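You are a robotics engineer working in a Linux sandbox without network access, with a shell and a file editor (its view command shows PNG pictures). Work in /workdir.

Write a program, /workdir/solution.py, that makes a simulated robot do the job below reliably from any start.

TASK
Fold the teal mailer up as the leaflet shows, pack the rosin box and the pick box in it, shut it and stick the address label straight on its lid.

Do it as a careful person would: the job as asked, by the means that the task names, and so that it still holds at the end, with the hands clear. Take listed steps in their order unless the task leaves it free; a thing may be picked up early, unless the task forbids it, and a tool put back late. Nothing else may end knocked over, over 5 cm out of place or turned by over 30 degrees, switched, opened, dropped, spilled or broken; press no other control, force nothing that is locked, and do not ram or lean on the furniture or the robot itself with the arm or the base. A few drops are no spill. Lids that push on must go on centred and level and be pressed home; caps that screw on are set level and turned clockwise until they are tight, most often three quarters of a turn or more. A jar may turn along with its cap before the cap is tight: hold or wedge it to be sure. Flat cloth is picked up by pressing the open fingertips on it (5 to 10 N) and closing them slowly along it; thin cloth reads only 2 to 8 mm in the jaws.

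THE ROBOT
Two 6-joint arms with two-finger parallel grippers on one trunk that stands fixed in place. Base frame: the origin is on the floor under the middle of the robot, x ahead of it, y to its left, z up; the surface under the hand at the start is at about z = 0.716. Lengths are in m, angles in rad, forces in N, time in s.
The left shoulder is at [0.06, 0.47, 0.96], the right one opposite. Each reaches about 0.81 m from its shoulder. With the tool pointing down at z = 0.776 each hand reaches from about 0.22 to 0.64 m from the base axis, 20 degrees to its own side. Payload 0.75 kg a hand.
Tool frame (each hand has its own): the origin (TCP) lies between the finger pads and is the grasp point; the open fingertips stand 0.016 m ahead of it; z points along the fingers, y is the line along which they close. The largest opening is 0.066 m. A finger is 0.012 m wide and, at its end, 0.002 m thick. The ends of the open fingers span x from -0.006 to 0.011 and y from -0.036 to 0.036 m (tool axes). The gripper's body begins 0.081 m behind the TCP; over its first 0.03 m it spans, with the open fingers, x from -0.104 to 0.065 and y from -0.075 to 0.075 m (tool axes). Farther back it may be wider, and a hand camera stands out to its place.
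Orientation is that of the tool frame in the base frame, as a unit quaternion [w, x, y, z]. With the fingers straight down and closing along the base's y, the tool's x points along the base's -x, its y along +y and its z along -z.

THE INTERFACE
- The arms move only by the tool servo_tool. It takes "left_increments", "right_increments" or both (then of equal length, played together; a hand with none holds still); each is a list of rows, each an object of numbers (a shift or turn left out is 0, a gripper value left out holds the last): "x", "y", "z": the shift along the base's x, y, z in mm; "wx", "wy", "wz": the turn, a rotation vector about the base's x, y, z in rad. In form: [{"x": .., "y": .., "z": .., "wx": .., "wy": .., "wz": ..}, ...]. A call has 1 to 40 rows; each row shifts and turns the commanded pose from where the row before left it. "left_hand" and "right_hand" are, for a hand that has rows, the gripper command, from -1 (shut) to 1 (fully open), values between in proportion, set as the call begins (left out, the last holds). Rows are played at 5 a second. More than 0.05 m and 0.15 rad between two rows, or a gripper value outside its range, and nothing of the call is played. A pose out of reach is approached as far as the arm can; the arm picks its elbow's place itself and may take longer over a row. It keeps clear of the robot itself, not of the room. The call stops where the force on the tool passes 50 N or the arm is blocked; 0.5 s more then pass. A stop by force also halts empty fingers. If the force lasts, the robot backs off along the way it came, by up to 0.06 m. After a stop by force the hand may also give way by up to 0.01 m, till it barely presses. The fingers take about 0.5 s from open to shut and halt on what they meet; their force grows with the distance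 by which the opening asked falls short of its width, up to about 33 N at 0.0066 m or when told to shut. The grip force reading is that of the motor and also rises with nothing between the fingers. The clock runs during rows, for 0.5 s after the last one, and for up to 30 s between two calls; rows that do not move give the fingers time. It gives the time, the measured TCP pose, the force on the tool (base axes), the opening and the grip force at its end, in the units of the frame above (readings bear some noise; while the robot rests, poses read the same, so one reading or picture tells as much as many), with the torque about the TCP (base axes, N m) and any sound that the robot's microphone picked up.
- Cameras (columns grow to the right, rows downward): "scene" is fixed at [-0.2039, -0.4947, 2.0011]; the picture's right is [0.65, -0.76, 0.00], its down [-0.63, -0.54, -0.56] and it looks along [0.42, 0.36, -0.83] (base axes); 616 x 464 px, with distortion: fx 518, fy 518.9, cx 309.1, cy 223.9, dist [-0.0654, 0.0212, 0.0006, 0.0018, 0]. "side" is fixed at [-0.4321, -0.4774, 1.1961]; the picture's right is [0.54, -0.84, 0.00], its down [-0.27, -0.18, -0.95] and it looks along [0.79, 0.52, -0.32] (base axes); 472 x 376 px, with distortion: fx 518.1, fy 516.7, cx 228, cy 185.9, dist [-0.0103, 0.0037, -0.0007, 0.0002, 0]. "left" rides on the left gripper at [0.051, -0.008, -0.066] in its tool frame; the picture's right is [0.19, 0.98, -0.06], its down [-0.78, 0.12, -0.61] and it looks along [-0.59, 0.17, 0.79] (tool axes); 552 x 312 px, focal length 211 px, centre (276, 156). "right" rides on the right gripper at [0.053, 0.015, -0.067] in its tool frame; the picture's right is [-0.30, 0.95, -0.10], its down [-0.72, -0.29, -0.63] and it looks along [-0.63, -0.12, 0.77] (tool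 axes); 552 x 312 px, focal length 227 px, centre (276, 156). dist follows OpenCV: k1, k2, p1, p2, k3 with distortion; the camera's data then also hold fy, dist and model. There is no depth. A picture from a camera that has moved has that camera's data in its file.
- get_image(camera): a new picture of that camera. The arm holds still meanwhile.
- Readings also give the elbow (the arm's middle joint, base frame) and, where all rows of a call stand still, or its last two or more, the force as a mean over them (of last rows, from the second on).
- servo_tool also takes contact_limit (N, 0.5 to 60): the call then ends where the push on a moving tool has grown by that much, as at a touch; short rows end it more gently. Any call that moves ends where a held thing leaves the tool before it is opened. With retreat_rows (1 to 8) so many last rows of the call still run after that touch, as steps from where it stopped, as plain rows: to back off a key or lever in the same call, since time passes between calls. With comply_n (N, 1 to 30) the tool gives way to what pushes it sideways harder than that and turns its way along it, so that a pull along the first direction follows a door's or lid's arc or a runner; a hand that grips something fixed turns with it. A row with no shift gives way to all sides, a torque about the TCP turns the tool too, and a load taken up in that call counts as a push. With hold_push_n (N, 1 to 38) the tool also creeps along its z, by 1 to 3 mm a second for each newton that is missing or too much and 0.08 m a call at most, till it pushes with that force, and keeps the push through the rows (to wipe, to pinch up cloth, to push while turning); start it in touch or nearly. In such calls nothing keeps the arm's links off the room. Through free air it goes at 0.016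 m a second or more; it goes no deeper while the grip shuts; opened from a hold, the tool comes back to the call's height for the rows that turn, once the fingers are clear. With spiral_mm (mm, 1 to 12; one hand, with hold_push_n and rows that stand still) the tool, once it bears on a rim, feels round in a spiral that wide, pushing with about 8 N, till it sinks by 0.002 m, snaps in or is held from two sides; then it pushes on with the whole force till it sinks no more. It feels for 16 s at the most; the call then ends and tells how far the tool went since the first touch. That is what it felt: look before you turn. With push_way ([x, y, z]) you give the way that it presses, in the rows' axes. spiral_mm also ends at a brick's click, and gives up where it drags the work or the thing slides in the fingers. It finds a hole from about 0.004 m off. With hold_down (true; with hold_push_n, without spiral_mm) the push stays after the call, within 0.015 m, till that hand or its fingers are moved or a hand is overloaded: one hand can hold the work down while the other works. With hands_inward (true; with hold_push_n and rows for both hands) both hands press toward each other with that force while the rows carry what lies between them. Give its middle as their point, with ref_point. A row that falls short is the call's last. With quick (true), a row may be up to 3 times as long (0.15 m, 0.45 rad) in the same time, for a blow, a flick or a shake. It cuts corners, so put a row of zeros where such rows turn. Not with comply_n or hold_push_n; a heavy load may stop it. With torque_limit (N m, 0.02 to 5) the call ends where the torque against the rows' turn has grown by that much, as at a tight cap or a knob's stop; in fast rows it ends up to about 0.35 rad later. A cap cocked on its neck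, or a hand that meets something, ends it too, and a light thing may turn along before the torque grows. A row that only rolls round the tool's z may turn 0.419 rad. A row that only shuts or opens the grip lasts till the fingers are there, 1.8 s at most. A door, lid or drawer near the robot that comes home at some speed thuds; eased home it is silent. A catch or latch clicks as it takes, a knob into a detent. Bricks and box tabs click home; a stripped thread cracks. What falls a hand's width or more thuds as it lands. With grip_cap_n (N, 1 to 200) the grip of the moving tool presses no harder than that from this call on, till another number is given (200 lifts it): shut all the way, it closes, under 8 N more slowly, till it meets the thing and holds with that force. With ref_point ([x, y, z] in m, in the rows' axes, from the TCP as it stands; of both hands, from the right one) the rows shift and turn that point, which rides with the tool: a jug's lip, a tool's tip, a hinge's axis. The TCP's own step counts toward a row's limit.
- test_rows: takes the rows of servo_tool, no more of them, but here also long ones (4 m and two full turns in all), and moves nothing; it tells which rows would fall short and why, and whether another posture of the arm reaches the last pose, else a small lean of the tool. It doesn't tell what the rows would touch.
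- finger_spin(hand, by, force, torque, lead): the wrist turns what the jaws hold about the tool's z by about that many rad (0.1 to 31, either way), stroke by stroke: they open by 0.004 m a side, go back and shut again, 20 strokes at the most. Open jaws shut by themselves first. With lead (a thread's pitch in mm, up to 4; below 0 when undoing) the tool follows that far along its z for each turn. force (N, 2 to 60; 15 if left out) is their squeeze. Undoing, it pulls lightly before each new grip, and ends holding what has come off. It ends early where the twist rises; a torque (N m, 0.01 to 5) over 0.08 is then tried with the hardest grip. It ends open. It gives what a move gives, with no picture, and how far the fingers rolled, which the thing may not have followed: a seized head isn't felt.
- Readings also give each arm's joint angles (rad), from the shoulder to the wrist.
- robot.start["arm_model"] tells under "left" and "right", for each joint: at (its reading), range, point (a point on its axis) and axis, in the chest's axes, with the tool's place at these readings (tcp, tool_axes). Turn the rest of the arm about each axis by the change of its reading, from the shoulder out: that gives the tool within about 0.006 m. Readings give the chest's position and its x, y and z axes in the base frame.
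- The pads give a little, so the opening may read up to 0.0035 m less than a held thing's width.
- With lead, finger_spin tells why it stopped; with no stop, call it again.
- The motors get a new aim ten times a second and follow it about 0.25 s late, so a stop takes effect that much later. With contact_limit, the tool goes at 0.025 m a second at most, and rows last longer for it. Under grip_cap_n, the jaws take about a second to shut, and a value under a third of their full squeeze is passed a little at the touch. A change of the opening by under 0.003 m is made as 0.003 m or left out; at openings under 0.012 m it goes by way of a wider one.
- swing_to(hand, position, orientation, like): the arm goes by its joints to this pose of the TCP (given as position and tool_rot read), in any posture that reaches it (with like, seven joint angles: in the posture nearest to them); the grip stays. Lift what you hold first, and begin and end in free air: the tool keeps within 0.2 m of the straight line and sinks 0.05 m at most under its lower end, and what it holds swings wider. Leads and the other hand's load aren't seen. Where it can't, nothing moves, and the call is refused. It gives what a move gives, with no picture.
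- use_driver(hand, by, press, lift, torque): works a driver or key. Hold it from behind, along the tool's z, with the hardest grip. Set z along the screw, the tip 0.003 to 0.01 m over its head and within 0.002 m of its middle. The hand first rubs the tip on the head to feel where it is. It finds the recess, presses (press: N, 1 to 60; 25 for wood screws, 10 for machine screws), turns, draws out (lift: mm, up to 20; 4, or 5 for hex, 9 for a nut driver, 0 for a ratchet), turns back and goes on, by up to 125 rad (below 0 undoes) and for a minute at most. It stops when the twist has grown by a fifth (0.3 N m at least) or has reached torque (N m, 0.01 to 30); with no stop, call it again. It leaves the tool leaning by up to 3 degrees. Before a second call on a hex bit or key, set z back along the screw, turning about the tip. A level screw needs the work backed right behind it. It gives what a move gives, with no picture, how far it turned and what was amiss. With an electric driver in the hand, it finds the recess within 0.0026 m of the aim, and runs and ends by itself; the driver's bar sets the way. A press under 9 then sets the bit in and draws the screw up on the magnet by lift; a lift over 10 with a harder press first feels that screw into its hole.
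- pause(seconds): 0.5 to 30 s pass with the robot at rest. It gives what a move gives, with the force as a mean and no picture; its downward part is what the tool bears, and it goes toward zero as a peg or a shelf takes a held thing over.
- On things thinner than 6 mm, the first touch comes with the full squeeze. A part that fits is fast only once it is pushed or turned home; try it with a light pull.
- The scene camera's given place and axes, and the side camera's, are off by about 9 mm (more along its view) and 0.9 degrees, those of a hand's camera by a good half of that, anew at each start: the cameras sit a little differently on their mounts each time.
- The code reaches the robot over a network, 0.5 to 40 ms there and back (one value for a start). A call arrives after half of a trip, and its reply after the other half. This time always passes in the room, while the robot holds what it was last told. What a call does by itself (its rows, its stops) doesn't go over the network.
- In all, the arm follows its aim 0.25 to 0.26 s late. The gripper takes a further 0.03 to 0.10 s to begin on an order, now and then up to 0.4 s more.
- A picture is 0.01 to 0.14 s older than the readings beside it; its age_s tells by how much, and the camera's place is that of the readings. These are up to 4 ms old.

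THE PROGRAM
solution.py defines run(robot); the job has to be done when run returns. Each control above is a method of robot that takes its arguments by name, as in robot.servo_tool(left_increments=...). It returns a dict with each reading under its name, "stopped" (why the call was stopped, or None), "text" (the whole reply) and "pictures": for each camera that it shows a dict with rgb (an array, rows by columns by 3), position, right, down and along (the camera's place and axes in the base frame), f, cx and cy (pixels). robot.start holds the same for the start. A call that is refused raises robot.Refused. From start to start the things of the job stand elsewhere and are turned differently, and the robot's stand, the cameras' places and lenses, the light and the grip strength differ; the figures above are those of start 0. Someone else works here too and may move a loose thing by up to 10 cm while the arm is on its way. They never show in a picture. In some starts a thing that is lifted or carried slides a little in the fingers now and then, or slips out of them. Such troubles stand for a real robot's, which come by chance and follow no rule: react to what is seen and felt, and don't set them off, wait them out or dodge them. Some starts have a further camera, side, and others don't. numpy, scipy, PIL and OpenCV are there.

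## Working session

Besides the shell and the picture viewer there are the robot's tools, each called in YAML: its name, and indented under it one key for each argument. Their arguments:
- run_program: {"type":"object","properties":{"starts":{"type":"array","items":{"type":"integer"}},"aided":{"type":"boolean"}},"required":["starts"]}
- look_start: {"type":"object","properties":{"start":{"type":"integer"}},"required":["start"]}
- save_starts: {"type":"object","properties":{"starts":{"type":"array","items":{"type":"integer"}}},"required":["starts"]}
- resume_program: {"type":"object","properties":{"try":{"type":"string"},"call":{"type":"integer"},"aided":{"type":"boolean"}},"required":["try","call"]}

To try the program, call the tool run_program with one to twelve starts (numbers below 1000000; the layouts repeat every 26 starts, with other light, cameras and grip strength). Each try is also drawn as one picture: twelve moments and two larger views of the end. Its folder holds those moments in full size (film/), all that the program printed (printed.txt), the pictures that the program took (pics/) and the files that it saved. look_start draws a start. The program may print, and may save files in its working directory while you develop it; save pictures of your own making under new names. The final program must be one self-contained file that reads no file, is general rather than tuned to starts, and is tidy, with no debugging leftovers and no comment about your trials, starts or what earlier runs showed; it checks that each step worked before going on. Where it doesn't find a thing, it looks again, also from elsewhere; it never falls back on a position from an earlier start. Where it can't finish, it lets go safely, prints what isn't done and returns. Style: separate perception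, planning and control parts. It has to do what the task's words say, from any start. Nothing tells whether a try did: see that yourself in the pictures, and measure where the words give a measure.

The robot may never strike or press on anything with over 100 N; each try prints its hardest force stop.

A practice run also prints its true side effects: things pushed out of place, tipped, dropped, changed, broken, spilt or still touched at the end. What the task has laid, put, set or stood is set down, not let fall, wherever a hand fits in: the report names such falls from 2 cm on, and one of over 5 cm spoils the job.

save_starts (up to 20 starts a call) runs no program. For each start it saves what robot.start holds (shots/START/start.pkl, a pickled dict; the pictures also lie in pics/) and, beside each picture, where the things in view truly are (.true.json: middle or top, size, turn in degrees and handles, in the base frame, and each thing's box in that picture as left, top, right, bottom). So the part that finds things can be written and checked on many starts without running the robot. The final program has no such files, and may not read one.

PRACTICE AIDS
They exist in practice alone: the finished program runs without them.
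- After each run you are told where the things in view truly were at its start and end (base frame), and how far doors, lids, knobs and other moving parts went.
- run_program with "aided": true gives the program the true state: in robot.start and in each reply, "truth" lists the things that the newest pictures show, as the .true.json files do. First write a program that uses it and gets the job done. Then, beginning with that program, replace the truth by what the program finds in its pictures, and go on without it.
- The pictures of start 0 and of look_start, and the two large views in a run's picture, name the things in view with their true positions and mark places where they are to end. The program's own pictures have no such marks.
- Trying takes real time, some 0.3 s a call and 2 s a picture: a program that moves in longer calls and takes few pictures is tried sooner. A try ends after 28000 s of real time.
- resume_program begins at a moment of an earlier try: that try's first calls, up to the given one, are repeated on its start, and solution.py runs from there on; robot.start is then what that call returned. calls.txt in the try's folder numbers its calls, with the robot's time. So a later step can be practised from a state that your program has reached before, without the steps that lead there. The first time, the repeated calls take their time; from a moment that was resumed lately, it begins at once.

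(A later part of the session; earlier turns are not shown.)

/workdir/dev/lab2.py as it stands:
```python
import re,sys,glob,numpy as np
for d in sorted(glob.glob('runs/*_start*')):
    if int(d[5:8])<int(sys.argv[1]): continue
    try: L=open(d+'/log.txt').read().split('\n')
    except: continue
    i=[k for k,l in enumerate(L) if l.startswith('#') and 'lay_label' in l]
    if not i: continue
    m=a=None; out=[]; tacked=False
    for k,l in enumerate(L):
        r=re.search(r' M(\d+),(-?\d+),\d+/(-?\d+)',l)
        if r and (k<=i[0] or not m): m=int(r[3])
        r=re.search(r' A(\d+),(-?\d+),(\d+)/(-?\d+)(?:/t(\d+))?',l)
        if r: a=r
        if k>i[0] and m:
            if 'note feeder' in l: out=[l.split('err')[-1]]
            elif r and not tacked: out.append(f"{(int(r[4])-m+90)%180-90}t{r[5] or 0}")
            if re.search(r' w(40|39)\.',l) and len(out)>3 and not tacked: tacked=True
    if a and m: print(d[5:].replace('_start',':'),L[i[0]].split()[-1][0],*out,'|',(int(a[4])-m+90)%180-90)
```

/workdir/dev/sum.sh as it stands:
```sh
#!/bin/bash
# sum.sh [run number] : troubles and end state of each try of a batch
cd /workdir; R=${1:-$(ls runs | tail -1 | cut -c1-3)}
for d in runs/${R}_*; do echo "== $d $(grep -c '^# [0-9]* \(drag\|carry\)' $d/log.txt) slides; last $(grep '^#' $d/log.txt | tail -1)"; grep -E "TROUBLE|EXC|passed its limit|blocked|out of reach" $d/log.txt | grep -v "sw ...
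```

```bash
cd /workdir; dev/sum.sh; python3 dev/lab2.py 105
```

```text
== runs/105_start114 3 slides; last # 611 press_label left
226 L -124,105,59 e-24,-1,43 w0.0  stopped in row 13 (left hand): the arm was blocked; the commanded pose is now the measured one
TROUBLE 227 a move was cut short < fold_ears perform
== runs/105_start153 3 slides; last # 573 press_label right
== runs/105_start78 3 slides; last # 549 put_box left 385,-7/-89
TROUBLE 385 the pick box is not where it was < take_box pack
TROUBLE 421 the pick box is not where it was < take_box pack
TROUBLE 457 the pick box is not where it was < take_box pack
TROUBLE 503 the pick box is not where it was < take_box pack
TROUBLE 555 the pick box is not in the mailer < see_packed pack
EXC Trouble('the pick box is not in the mailer') work>do_next_step>perform>g>pack>see_packed>check
== runs/105_start79 3 slides; last # 643 press_label left
TROUBLE 66 a move was cut short < take_box clear_boxes
== runs/105_start80 13 slides; last # 699 press_label left
== runs/105_start81 7 slides; last # 769 lock_side left
TROUBLE 343 the tabs did not click into their slots < lock_side fold_side
TROUBLE 465 the tabs did not click into their slots < lock_side fold_side
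TROUBLE 539 the tabs did not click into their slots < lock_side fold_side
TROUBLE 672 the tabs did not click into their slots < lock_side fold_side
TROUBLE 784 the tabs did not click into their slots < lock_side fold_side
EXC Trouble('the tabs did not click into their slots') work>do_next_step>perform>g>fold_side>g>lock_side>check
== runs/105_start86 4 slides; last # 595 press_label left
== runs/105_start93 2 slides; last # 553 press_label left
== runs/105_start95 2 slides; last # 570 press_label left
== runs/105_start96 3 slides; last # 571 press_label left
356 R 89,2,43 e-6,4,17 w14.7  stopped in row 2 (left hand): the force on the tool passed its limit at 50 N 
105:114 r  4,1,1/2 -12t0 -11t34 -1t31 -1t32 -2t14 -2t14 2t14 2t15 2t6 | 3
105:153 l  -4,2,2/-2 -20t21 -22t52 10t33 10t32 11t15 11t15 0t15 1t14 0t14 0t15 0t2 | 0
105:79 r  0,2,3/1 -21t0 -24t46 -3t30 -3t13 -3t13 3t14 1t6 1t7 | 2
105:80 r  3,4,0/0 15t0 15t46 0t31 -1t15 -1t15 2t15 3t15 1t14 1t15 2t5 | 3
105:86 r  0,-2,3/0 7t0 9t34 2t32 1t15 1t15 -2t4 -2t5 | -1
105:93 r  -5,-2,2/-1 30t0 32t27 4t32 1t14 2t15 1t15 -1t2 | -1
105:95 r  -3,-1,0/0 -11t0 -12t46 -2t32 -2t14 -2t14 -2t14 1t15 1t15 1t8 | 1
105:96 r  -4,-2,1/1 14t0 12t46 -3t31 -2t31 -1t14 -1t14 -1t14 2t14 2t14 2t14 2t6 | 3
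```

```bash
cd /workdir && wc -l src/*.py && ls runs | tail -15
```

```text
    97 src/a_geometry.py
   206 src/b_models.py
   641 src/c_perception.py
   209 src/d_control.py
   248 src/e_planning.py
   697 src/f_skills.py
   216 src/g_job.py
  2314 total
103_start65
103_start68
103_start77
103_start88
104_start97
105_start114
105_start153
105_start78
105_start79
105_start80
105_start81
105_start86
105_start93
105_start95
105_start96
```

```bash
cd /workdir && cat src/f_skills.py | head -520
```

```text
# ======================================================================================
# Skills: what the hands do
# ======================================================================================

ASIDE = Place(300, -85, 260)
PARKED = Place(225, -72, 150, out=12, fore=10, twist=20)
BITE = 57.5         # an opening (mm) a little short of a flap's length, so that a finger that slips stops soon
HOLD_FORCE = 38     # as the robot reads it, with the joints' friction
HOLD_FLOOR = Place(40, -15, 5, out=44)
HOLD_MIDDLE = Place(0, 15, 5, out=44)
HOLD_FLAP = Place(146, 0, 5, out=44)
HOLD_WALL = Place(72, -12, 69, out=74)
HOLD_RIM = Place(86.5, -4, 69, out=60)
BOX_SEATS = {"pick box": Pose([27 * MM, 1 * MM, CARD / 2]), "rosin box": Pose([-29 * MM, 1 * MM, CARD / 2])}
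LABEL_SEAT = Pose([18 * MM, 1 * MM, 64.5 * MM])
LABEL_WATCH = Place(18, 0, 75)


class Hands:
    """Moves the hands through places in a frame: the mailer's, unless another is given."""

    def __init__(self, world, arms):
        self.world, self.arms, self.bench, self.frame = world, arms, None, None

    @property
    def room(self):
        return Room(self.world, self.bench.things)

    def at(self, frame):
        twin = copy.copy(self)
        twin.frame = frame
        return twin

    def ahead(self, x=0.385, y=0.0):
        """The hands in the frame that a mailer lying square in front of the robot would have."""
        return self.at(Pose([x, y, self.world.mailer.p[2]]).turned(-np.pi / 2))

    def poses(self, hand, places):
        return [(self.frame or self.world.mailer) * place.pose(hand) for place in places]

    def go(self, hand, *places, opening=None, **options):
        turn = (self.frame or self.world.mailer).R
        self.arms.move({hand: self.poses(hand, places)}, push={hand: [(place.wrench(hand) @ turn.T).ravel() for place in places]},
                       grip=None if opening is None else {hand: opening * MM}, **options)

    def fly(self, hand, first, *places, opening=None, **options):
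        poses = self.poses(hand, (first, *places))
        self.arms.move({hand: self.arms.swing(hand, poses[0]) + poses[1:]}, speed=0.2, free=True,
                       grip=None if opening is None else {hand: opening * MM}, **options)

    def settle(self, hand, *places, within=1.5, opening=None, **options):
        self.arms.reach({hand: self.poses(hand, places)}, within * MM,
                        grip=None if opening is None else {hand: opening * MM}, **options)

    def park(self):
        for hand in HANDS:
            options = [([PARKED.moved(x=x, y=y)], 66) for x, y in ((0, 0), (-40, -40), (40, 0), (0, 50), (-70, -70))]
            self.fly(hand, *roomiest(self.room, hand, options, [self.world.mailer], 10 * MM)[0], opening=66)

    def give_way(self, hand, frame):
        """Draw an idle hand aside, if the other would meet it when working in the frame."""
        outward = 0.26 - SIDE[hand] * frame.p[1]
        if outward > -SIDE[hand] * self.world.tip(hand).p[1]:
            self.ahead().fly(hand, ASIDE.but(x=outward / MM))

    def point(self, hand, place):
        """Where the point of the hand that the place speaks of is now (mailer's frame, mm, as for the right hand)."""
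        on_hand = place.pose(hand).inverse()(place.but(aside=0).pose(hand).p)
        return (self.world.mailer.inverse() * self.world.tip(hand))(on_hand) * [SIDE[hand], 1, 1] / MM

    def grip(self, hand, opening, **options):
        return self.arms.grip(hand, opening * MM, **options) / MM

    def force(self, hand):
        return self.arms.force(hand)

    def wait(self, seconds):
        self.arms.robot.pause(seconds=seconds)

    def clicks(self):
        return self.arms.heard.count("click")

    def survey(self, *hands, guesses=()):
        """Find the mailer and its creases anew, with the fixed cameras and those of these hands."""
        views = [self.arms.look(camera) for camera in (*self.world.fixed, *hands)]
        raised = ["front"] if self.angle("front") > 15 else []
        raised += ["back", "lid", "tuck", "left wing", "right wing"] if self.angle("back") > 15 else []
        guesses = [{name: self.angle(name) for name in raised} | guess for guess in ({}, *guesses)]
        self.check(self.world.find_mailer(views, list(filter(None, guesses))), "the mailer does not look as it should")
        return views

    def aim(self, hand):
        """A last look before the hand touches the mailer."""
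        before = self.world.mailer
        self.survey(hand)
        self.check(apart(before, self.world.mailer) < 25 * MM, "the mailer has moved")

    def expect(self, degrees, spread=8):
        self.world.assume_creases(degrees, spread)

    def angle(self, crease):
        return self.world.creases[crease] / DEG

    def check(self, condition, complaint):
        if not condition:
            raise Trouble(complaint)


class Folding(Hands):
    """The folding steps. Each begins and ends with both hands parked beside the mailer."""

    def stands(self, side):
        return bool(self.angle(side + " outer") > 70)

    def hold_place(self, hand):
        return HOLD_WALL if self.stands(hand) else HOLD_FLAP

    @staticmethod
    def above(place):
        return place.moved(x=60, y=-15, z=30) if place.values["z"] > 50 else place.moved(x=5, z=100)

    def hold(self, hand, place=None):
        place = place or self.hold_place(hand)
        self.fly(hand, self.above(place), place.moved(z=10), opening=50 if place is HOLD_WALL else 60)
        press = 10
        self.go(hand, place, place.but(press=press), speed=0.04)
        self.check(self.point(hand, place)[2] < place.values["z"] + 12, "the holding hand met something on its way down")
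        for _ in range(2):
            press += (HOLD_FORCE - self.force(hand)) / 2.5
            self.go(hand, place.but(press=press))

    def unhold(self, hand, place=None):
        place = place or self.hold_place(hand)
        self.go(hand, place, place.moved(z=5), place.moved(z=15), self.above(place))
        self.fly(hand, PARKED, opening=66)

    def let_go(self, hand, held=None):
        self.fly(hand, PARKED, opening=66)
        self.unhold(OTHER[hand], held)

    def pinch(self, bias, hand, pivot, lean, way, force=23):
        """One finger presses at the pivot, the other bites a flat flap's edge and lifts it. Returns whether it held.

        The hand leans onto the biting finger by bias degrees, so that it gets the whole edge.
        """
        def leaning(angle, opening=66, press=0):
            return pivot.but(**{lean: way * angle}, press=press, aside=np.sign(pivot.values["aside"]) * opening / 2)

        self.fly(hand, pivot.moved(z=100), pivot.moved(z=30), opening=66)
        self.aim(hand)
        self.settle(hand, pivot.moved(z=5))
        self.go(hand, pivot, pivot.but(press=16), speed=0.03)
        card = self.point(hand, pivot)[2]
        self.go(hand, leaning(-4.2, press=16))
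        table = self.point(hand, leaning(0, -66))[2]
        level = np.clip((table - card - CARD / MM) / 132 / DEG, -3, -2.2) - bias
        self.go(hand, leaning(level, press=15), leaning(level, press=force))
        self.grip(hand, BITE, grip_cap_n=9)
        lifting = [leaning(level + lift, 61, force + lift) for lift in np.arange(0.3, 2, 0.3)]
        pivot = pivot.moved(**{"y": -3 * way} if lean == "fore" else {"x": -3})
        self.go(hand, *lifting, *[leaning(angle, 61, force + 1) for angle in range(23)])
        opening = self.grip(hand, BITE)
        self.go(hand, leaning(22, press=8), leaning(22), leaning(22).moved(z=5), leaning(22).moved(z=60), opening=66, grip_cap_n=200)
        return BITE + 0.7 < opening < 64.5

    def pinch_up(self, *how):
        """Raise a flat flap by the few degrees that let a finger under it."""
        for bias in (0.4, 0.8, 0.6, 0.5):
            if self.pinch(bias, *how):
                break

    def raise_back_wall(self, hand):
        """Hook a finger behind the back ear and lift the wall by it."""
        self.hold(OTHER[hand], HOLD_FLOOR)
        if self.angle("back") < 10:
            self.pinch_up(hand, Place(100, 51.3, 1.5, aside=-33), "fore", 1, 30)
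            self.expect({"back": 4, hand + " back ear": 0}, 3)
        raised = self.angle("back")
        reach, height = polar(65.2, raised)
        hook = Place(107, 54 + reach, max(height - 10, -1), out=5, fore=-6, aside=27)
        self.fly(hand, hook.moved(z=60), hook.moved(z=40), opening=54)
        self.aim(hand)
        self.settle(hand, hook.moved(z=15), hook.moved(z=3))
        path = [hook.but(press=3), hook.moved(y=-9, forward=2.5), hook.moved(y=-9, z=1, forward=2.5)]
        for angle in np.linspace(raised + 11, 88, 7):
            fore = max(-6, angle - 68)
            reach, height = polar(61, angle) - polar(np.interp(angle, (45, 75), (2, 7)), 85 + fore)
            path.append(hook.but(x=105, y=51 + reach, z=height, fore=fore, out=np.interp(angle, (15, 60), (5, 22)), forward=2.5))
        self.go(hand, *path)
        self.wait(6)
        back = [place.moved(y=1, z=4).but(forward=0) for place in path[:-5:-1]]
        self.go(hand, *back, back[-1].moved(x=8, z=31), back[-1].moved(x=70, y=-30, z=71))
        self.expect({hand + " back ear": 10})
        self.let_go(hand, HOLD_FLOOR)

    @staticmethod
    def pushing_front(angle):
        reach, height = polar(61, angle) - polar(13, max(angle, 60)) - polar(1.5, angle + 90)
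        return Place(-5, -52 - reach, height, out=8, fore=np.interp(angle, (30, 150), (5, 30)), aside=-22)

    def raise_front_wall(self, hand):
        """Hook a finger before the wall and lift it, near the holding hand so that the blank does not swivel."""
        if self.angle("front") < 10:
            self.pinch_up(hand, Place(99, -51.3, 1.5, aside=33), "fore", -1)
            self.expect({"front": 6}, 4)
        raised = self.angle("front")
        reach, height = polar(61, raised)
        hook = Place(55, -60.3 - reach, max(height - 13, -1), out=8, fore=5, aside=-33)
        path = [self.pushing_front(angle).but(x=55, aside=-33, forward=-1) for angle in np.linspace(raised + 19, 85, 7)]
        self.fly(hand, hook.moved(x=45, z=60), opening=66)
        self.hold(OTHER[hand], HOLD_MIDDLE)
        self.fly(hand, hook.moved(z=60))
        self.aim(hand)
        self.settle(hand, hook.moved(z=20), hook.moved(z=3))
        self.go(hand, hook.but(press=3), hook.moved(y=12, forward=-1.5), *path, speed=0.1)
        self.wait(4)
        self.go(hand, path[-1].but(y=-70, z=55), path[-1].but(y=-78, z=75), path[-1].but(x=150, y=-80, z=100), speed=0.1)
        self.let_go(hand, HOLD_MIDDLE)

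    def fold_back_wall(self, hand):
        def pushing(angle):
            reach, height = polar(np.interp(angle, (45, 110), (90, 63)), angle) - polar(4, angle + 90)
            return Place(np.interp(angle, (45, 110), (66, 71)), 54 + reach, height, out=np.interp(angle, (130, 160), (66, 58)))

        self.hold(OTHER[hand])
        behind = pushing(45).but(y=180, z=32, out=64)
        self.fly(hand, behind.moved(x=120, y=-60, z=70), opening=0)
        self.aim(hand)
        self.go(hand, behind.moved(x=85, z=10), behind, free=True)
        self.go(hand, behind.but(y=155, z=58), *map(pushing, np.linspace(45, 163, 14)), pushing(163).but(press=4))
        self.wait(20)
        self.go(hand, *map(pushing, np.linspace(150, 75, 7)), pushing(75).moved(y=35), pushing(75).moved(x=110, y=35, z=20))
        self.expect({"left back ear": -15, "right back ear": -15})
        self.expect({"lid": 0, "tuck": 0, "left wing": 0, "right wing": 0}, 3)
        self.let_go(hand)

    def fold_front_wall(self, hand):
        pushing = self.pushing_front
        self.hold(OTHER[hand])
        for _ in range(3):
            raised = min(self.angle("front"), 70)
            before, start = self.world.mailer, pushing(raised).moved(y=-14)
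            self.fly(hand, start.but(z=85), opening=44)
            self.aim(hand)
            self.settle(hand, start.moved(z=20), start.moved(z=3))
            self.go(hand, start, *map(pushing, np.arange(raised, 136, 10)), speed=0.1)
            self.go(hand, *map(pushing, range(140, 166, 5)), *[pushing(165).but(press=press) for press in (1, 2, 3, 4)])
            self.wait(12)
            self.go(hand, *map(pushing, range(165, 94, -10)), pushing(85).but(y=-70, z=55), pushing(85).but(y=-78, z=75),
                    pushing(85).but(x=100, y=-80, z=100), speed=0.15)
            self.expect({"front": 87, "left front ear": -20, "right front ear": -20}, 12)
            self.survey(hand, guesses=[{"front": 45}])
            if before.inverse()(self.world.mailer.p)[1] < 14 * MM:   # else the mailer gave way, and the push fell short
                break
        self.let_go(hand)

    def fold_ears(self, hand):
        self.hold(OTHER[hand])
        self.aim(hand)
        for end in (1, -1):
            track = ((36, -26, 10, 46), (39, 0, 11, 47), (34, 22, 19, 52), (25, 35, 26, 55), (12, 40, 32, 58),
                     (-3, 38, 35, 60), (-16, 31, 36, 61), (-23, 19, 37, 62))
            path = [Place(90 + x, end * (54 - y), z, out=out, aside=-24 * end) for x, y, z, out in track]
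            start = path[0].but(x=100, y=106 * end, z=16, out=50, aside=0)
            self.fly(hand, start.moved(x=55, z=100), start.moved(x=30, z=50), start, opening=0)
            self.go(hand, start.but(x=115, y=96 * end), path[0].but(aside=0), path[1].but(aside=0))
            self.go(hand, path[2], opening=48)
            self.go(hand, *path[3:], speed=0.03)
            pinch = path[-1].but(y=end * 50, aside=0)
            self.go(hand, pinch, pinch, pinch, opening=9)
            self.wait(2)
            self.go(hand, *path[:2:-1], path[3].moved(x=22, z=15), path[3].moved(x=30, z=85), opening=48)
        self.expect({"front": 85, "back": 84}, 4)
        self.let_go(hand)

    def roll_side(self, hand):
        """Curl the side over and press its top flat, so that all three creases keep some of their bend."""
        if self.angle(hand + " inner") < 45:
            self.pinch_up(hand, Place(159, 0, 1.5, twist=-90, aside=33), "out", -1)
            self.expect({hand + " inner": 6}, 4)
        hook = Place(227, -8, 3, out=4, fore=4, twist=-90, aside=-33)
        self.fly(hand, hook.moved(z=45), opening=66)
        self.hold(OTHER[hand])
        self.aim(hand)
        self.go(hand, hook, free=True)
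        curl = ((216, 3), (211, 22), (200, 45), (180, 73), (150, 92), (115, 104), (85, 104))
        self.go(hand, *[hook.but(x=x, z=z, fore=np.interp(x, (120, 200), (16, 4))) for x, z in curl])
        self.go(hand, hook.but(x=140, z=125, fore=16), hook.but(x=240, y=-20, z=135))
        top = Place(62, 15, 74, out=72)
        self.fly(hand, top.but(x=215, z=130, out=25), top.but(x=200, z=62, out=30), opening=14)
        self.go(hand, top.but(x=165, z=62, out=38), top.but(x=135, z=80, out=50), top.but(x=100, z=98, out=66), top.but(x=70, z=97), top.but(z=85, press=2),
                top.but(press=10), speed=0.08)
        self.go(hand, top.but(z=68, press=20))
        self.wait(8)
        self.go(hand, top, top.moved(z=20), top.moved(x=80, z=50), top.moved(x=150, y=-30, z=70))
        self.expect({hand + " outer": 50, hand + " top": 53, hand + " inner": 36})

    def square_front(self, hand):
        """Nudge the front wall upright: if it leans out, its ears' corners prop up the side walls' tops."""
        nudge = Place(35, -53, 50, out=10, fore=10, aside=-22)
        self.fly(hand, nudge.but(x=120, y=-75, z=125), nudge.but(y=-78, z=90), nudge.but(y=-78), opening=44)
        self.go(hand, nudge, nudge, nudge.but(y=-70), speed=0.04)
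        self.go(hand, nudge.but(y=-72, z=90), nudge.but(x=120, y=-70, z=125))

    def lock_side(self, hand):
        def pushing(angle):
            reach, height = polar(np.interp(angle, (50, 80), (62, 54)), angle) + polar(2.5, angle - 90)
            return Place(93.2 + reach, -3, height, out=17, fore=8, twist=-90, aside=-25)

        def squeezing(lean, opening, depth):
            place = pushing(90).but(out=lean, aside=-opening / 2)
            x, z = np.array([96, 64.5]) - polar(depth, 90 - lean) - polar(0.089 * depth * (lean < 0), -lean)
            return place.but(x=max(x, 97) if lean > 0 else x, z=z)

        enough = 2 + 2 * self.stands(OTHER[hand])
        shut, astride = squeezing(-19, 21, 36), Place(89, -3, 32, out=-15, fore=8, twist=-90)
        if self.stands(hand):
            self.fly(hand, astride.but(x=130, y=-20, z=120, out=0), astride.but(z=80, out=0), squeezing(-10, 50, 20), opening=50)
        else:
            self.fly(hand, pushing(30).moved(x=80, z=100), pushing(30).moved(x=35, z=30), opening=50)
            self.go(hand, *map(pushing, (45, 55, 65, 76, 88)), squeezing(8, 50, 12), squeezing(-10, 50, 20))
        for lean, opening, depth in ((-24, 42, 32), (-24, 33, 34), (-22, 26, 35), (-19, 0, 36)):
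            self.go(hand, squeezing(lean, max(opening, 21), depth), opening=opening)
        self.go(hand, shut, opening=0, grip_cap_n=8)
        for force in (12, 18, 23, 28, 33):
            if self.clicks() < enough:
                self.go(hand, shut.but(press=force, inward=-3))
        self.go(hand, shut.moved(z=4))
        self.go(hand, astride, opening=40, grip_cap_n=200)
        self.go(hand, astride.but(z=45, out=-8), astride.but(z=80, out=0), astride.but(x=130, y=-20, z=120, out=0))
        self.check(self.clicks() >= enough, "the tabs did not click into their slots")

    def fold_side(self, hand):
        if self.angle(hand + " outer") < 25:
            self.roll_side(hand)
        else:
            self.hold(OTHER[hand])
            self.aim(hand)
        if not self.stands(OTHER[hand]):
            self.square_front(hand)
        self.lock_side(hand)
        self.expect({f"{hand} {end} ear": 90 for end in ("front", "back")}, 1)
        self.expect({"front": 89, "back": 89}, 2)
        self.let_go(hand)

    def fold_tuck(self, hand):
        """Take the tuck flap by its side edge and roll it over, leaving it springy enough to hold the lid shut."""
        self.hold(OTHER[hand])
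        self.aim(hand)
        _, y, z = panel_poses(Pose(), self.world.creases)["tuck"](PANELS["tuck"].pivot) / MM
        first = max(0, self.angle("back") + self.angle("lid") + self.angle("tuck") - 90)

        def rolled(angle):
            up, ahead = polar(32, angle)
            return Place(54, y - ahead, z + up, out=90, twist=180, fore=angle)

        self.fly(hand, rolled(first).but(x=150, y=0, z=230), rolled(first).but(x=105), opening=40)
        self.settle(hand, rolled(first))
        self.grip(hand, 0)
        self.go(hand, *[rolled(angle).moved(fore=min(angle, 12)) for angle in np.linspace(first + 10, 112, 11)], opening=0)
        self.go(hand, *map(rolled, np.linspace(102, 56, 6)))
        self.go(hand, rolled(56), rolled(56), rolled(56).but(x=100), rolled(56).moved(x=110, y=-30), opening=36)
        self.expect({hand + " wing": -8})
        self.expect({"lid": 0}, 4)
        self.let_go(hand)

    def fold_wing(self, hand):
        self.hold(OTHER[hand])
        self.aim(hand)
        _, y, z = panel_poses(Pose(), self.world.creases)["lid"]([0, 172 * MM, 0]) / MM
        track = ((42, 0), (37, 23), (27, 37), (13, 43), (-3, 41), (-17, 33), (-24, 20))
        path = [Place(82 + x, y - ahead, z, out=72, aside=-24) for x, ahead in track]
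        start = path[0].but(y=y + 22, aside=0)
        self.fly(hand, start.moved(x=70, y=-50, z=20), start.moved(x=40), start, opening=0)
        self.go(hand, path[0].but(aside=0))
        self.go(hand, path[1], opening=48)
        self.go(hand, *path[2:], speed=0.04)
        pinch = path[-1].but(y=y - 4, aside=0)
        self.go(hand, pinch, pinch, pinch, opening=9)
        self.wait(1)
        self.go(hand, *path[:2:-1], path[2], path[2].moved(x=50), opening=48)
        self.expect({"lid": 0}, 4)
        self.let_go(hand)

    def shut_lid(self, hand):
        """Bring the lid down with one fingertip on it and the other bending the tuck flap under."""
        def touching(lid, tuck):
            crease = np.array([54.0, 0]) + polar(63, self.angle("back")) + polar(104.7, 90 + lid)
            return (crease - polar(42, 90 + lid) + polar(1.5, lid),
                    crease + polar(37, 90 + lid + tuck) + polar(1.5, lid + tuck))

        def wedge(lid, tuck, opening):
            on_lid, on_tuck = touching(lid, tuck)
            lean = np.arctan2(*(on_lid - on_tuck)[::-1]) / DEG
            down, back = polar(np.interp(tuck, (55, 95), (1, 5)), lid) + polar(np.interp(lid, (0, 35), (0, 2.5)), lid - 90)
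            return Place(0, *on_tuck, out=np.interp(lid, (0, 45), (28, 10)), fore=max(lean, -12), aside=-opening / 2,
                         press=down, forward=-back)

        def pressing(lid, fore, opening, press=4):
            return Place(0, *touching(lid, 0)[0], out=10, fore=fore, aside=opening / 2, press=press)

        lid, tuck = self.angle("back") + self.angle("lid") - 90, self.angle("tuck")
        self.hold(OTHER[hand], HOLD_RIM)
        self.aim(hand)
        if lid < 63:
            low = max(40, lid)
            self.fly(hand, wedge(lid, tuck, 54).moved(x=120, y=-40, z=40), opening=54)
            self.settle(hand, wedge(lid, tuck, 54).moved(z=35), wedge(lid, tuck, 54).moved(z=8))
            self.go(hand, *[wedge(*angles, 54) for angles in np.linspace((lid, tuck), (low, 100), 8)], speed=0.04)
            self.go(hand, wedge(max(low, 48), 115, 46), opening=46)
            for angle in (55, 62, 69):
                self.go(hand, wedge(max(low, angle), 115, 46), speed=0.04)
            self.go(hand, pressing(71, 16, 54), opening=54)
        else:
            self.fly(hand, pressing(lid, -2, 54, 0).moved(z=40), opening=54)
        self.go(hand, pressing(75, -2, 60), opening=60)
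        self.go(hand, *[pressing(angle, -2, 60) for angle in (80, 85, 90)], pressing(90, -2, 60, 16), speed=0.04)
        self.wait(5)
        self.go(hand, pressing(90, -2, 60, 0), pressing(85, -2, 60, 0), speed=0.02)
        self.go(hand, pressing(90, -2, 60, 0).moved(z=70))
        self.let_go(hand, HOLD_RIM)
        self.expect({"tuck": 88, "left wing": 92, "right wing": 92}, 2)


class Handling(Folding):
    """Moves whole things: the mailer, the boxes and the label."""

    def __init__(self, world, arms):
        super().__init__(world, arms)
        self.carried = {}   # for a hand that holds a box: where it took it, and the box's width in mm
        self.by_edge = False   # whether the blank is to be pushed by its edges, because fingertips slip on it

    def perform(self, step, hand):
        getattr(self, step.skill)(hand, *filter(None, (step.box, step.grip)))

    def drag_tracks(self, hand, ahead, by_edge):
        """The tracks and openings with which a hand can take the mailer along; a track ends with where it lands and where it bears.

        The hand presses on flat card. By the edge, or if its side is up, it pushes astride the corner that trails;
        where a back corner is out of reach, it draws the front one by friction.
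        """
        if self.stands(hand):
            corners = [(Place(82, 31, z, out=out, swing=-25, inward=2), 10) for z, out in ((44, 64), (54, 58)) if ahead < 0]
            corners += [(Place(95, -5, z, out=out, twist=33, aside=30, inward=2 if ahead > 0 else 5), -10)
                        for z, out in ((22, 45), (34, 33))]
            return [([corner.moved(x=70, y=y, z=60), corner.moved(x=10, y=y), corner, corner], 60) for corner, y in corners]
        corners, entry = [Place(208, -34 * ahead, -1.5, twist=twist * ahead, press=2, inward=1) for twist in (45, -135) if by_edge], {"x": 210}
        if self.angle(hand + " outer") + self.angle(hand + " inner") > 15:
            corners, spots = [], [(80, -20, -90)]
        elif self.angle("back") < 10:
            entry, spots = {}, [(x, y, twist) for x, y in ((135, 0), (135, 35), (190, 0), (190, 35), (112, 85), (100, 165))
                                for twist in (90, 130, -90)]
        else:
            spots = [(145, -18, -90), *[(195, -25, twist) for twist in (-90, 90, 130, -130)], (205, 5, 90), (205, 5, 130)]
            spots += [(165, 30, twist) for twist in (90, 130) if self.angle("back") < 50]
        spots = [Place(x, y, 1.5, twist=twist, fore=fore, press=6) for fore in (0, 15) for x, y, twist in spots]
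        return ([([*[corner.moved(x=9, y=-9 * ahead, z=z) for z in (100, 14, 0)], corner], 50) for corner in corners] +
                [([spot.but(z=130, **entry), spot.but(z=85), spot.but(z=12), spot, spot], 0) for spot in spots])

    def drag(self, goal):
        """Slide the mailer over the table with both hands. If it does not follow well, the next slide is done the other way."""
        stations, tracks, paths, pushes = way_between(self.world.mailer, goal), {}, {}, {}
        by_edge, self.by_edge = self.by_edge, False
        for hand in HANDS:
            shift = (stations[0].inverse() * goal)(SIDE[hand] * (0 if self.stands(hand) else 50 * MM) * EX)
            options = self.drag_tracks(hand, 1 if shift[1] > -3 * MM else -1, by_edge)
            (*tracks[hand], spot), opening = roomiest(self.room, hand, options, stations, DRAG_ROOM)
            upright = [station * spot.pose(hand) for station in stations]
            way, lean = unit(upright[-1].p - upright[0].p), 5 * DEG if spot.values["z"] > 0 else 0
            paths[hand] = [pose.nudged(np.r_[0, 0, 0, cross(EZ, way) * lean]) for pose in self.poses(hand, tracks[hand][-1:] * 2) + upright]
            pull = 0.3 + 0.5 * spot.values["press"]
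            bearing = [(spot.wrench(hand) @ station.R.T).ravel() for station in stations]
            pushes[hand] = [np.zeros(6), bearing[0], *(bearing + np.r_[pull * way, 0, 0, 0])]
            self.fly(hand, *tracks[hand][:-1], opening=opening)
        self.arms.move(paths, speed=0.06, push=pushes)
        self.world.assume_mailer(goal, 6 * MM, 0.04)
        self.arms.move({hand: paths[hand][-1:] + self.poses(hand, track[::-1]) for hand, track in tracks.items()})
        self.park()
        self.survey(*HANDS)
        self.by_edge = by_edge != (apart(self.world.mailer, goal) > max(0.55 * apart(stations[0], goal), 15 * MM))

    def take_box(self, hand, name):
        """Grip a box and lift it a little."""
        things, width = self.bench.things, BOXES[name][0] / MM
        self.check(name in things, f"the {name} is not in sight")
        self.give_way(OTHER[hand], things[name])
        for height in (120, 45, 28):
            things[name] = plan_box_grip(self.room, name, things[name], [hand])[2]
            self.at(things[name]).fly(hand, BOX_GRIP.moved(z=height), opening=66)
            self.check(self.bench.trace_box(name, self.arms.look(hand)), f"the {name} is not where it was")
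        near = self.at(things[name])
        near.settle(hand, BOX_GRIP.moved(z=23), within=2.5, opening=width + 18)
        near.go(hand, BOX_GRIP, speed=0.06)
        held = self.grip(hand, 0, grip_cap_n=12)
        self.check(abs(held - width) < 8, f"the fingers missed the {name}")
        self.carried[hand] = near.frame, held
        near.go(hand, BOX_GRIP.moved(z=BOX_LIFT), carrying=True)

    def put_box(self, hand, frame):
        """Set the held box down in the frame and draw the hand up."""
        near, width = self.at(frame), self.carried[hand][1]
        self.check(abs(self.grip(hand, 0) - width) < 5, "a box slipped from the fingers")
        near.go(hand, BOX_GRIP.moved(z=8), BOX_GRIP.but(press=3), speed=0.06, carrying=True)
        self.grip(hand, width + 9, grip_cap_n=200)
        del self.carried[hand]
        near.go(hand, BOX_GRIP.moved(z=75))

    def move_box(self, hand, goal):
        """Carry the held box low over the table and set it down."""
        start = self.world.tip(hand) * BOX_GRIP.moved(z=BOX_LIFT).pose(hand).inverse()
        self.arms.move({hand: [frame * BOX_GRIP.moved(z=BOX_LIFT).pose(hand) for frame in way_between(start, goal)]}, carrying=True)
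        self.put_box(hand, goal)
        self.at(goal).go(hand, BOX_GRIP.moved(z=120))

    def pack(self, hand, name):
        self.take_box(hand, name)
        self.fly(hand, BOX_GRIP.moved(x=215, z=BOX_LIFT + 5), carrying=True)
        self.aim(OTHER[hand])
        self.go(hand, BOX_GRIP.moved(x=150, y=-5, z=78), carrying=True)
        seat = self.world.mailer * BOX_SEATS[name]
```

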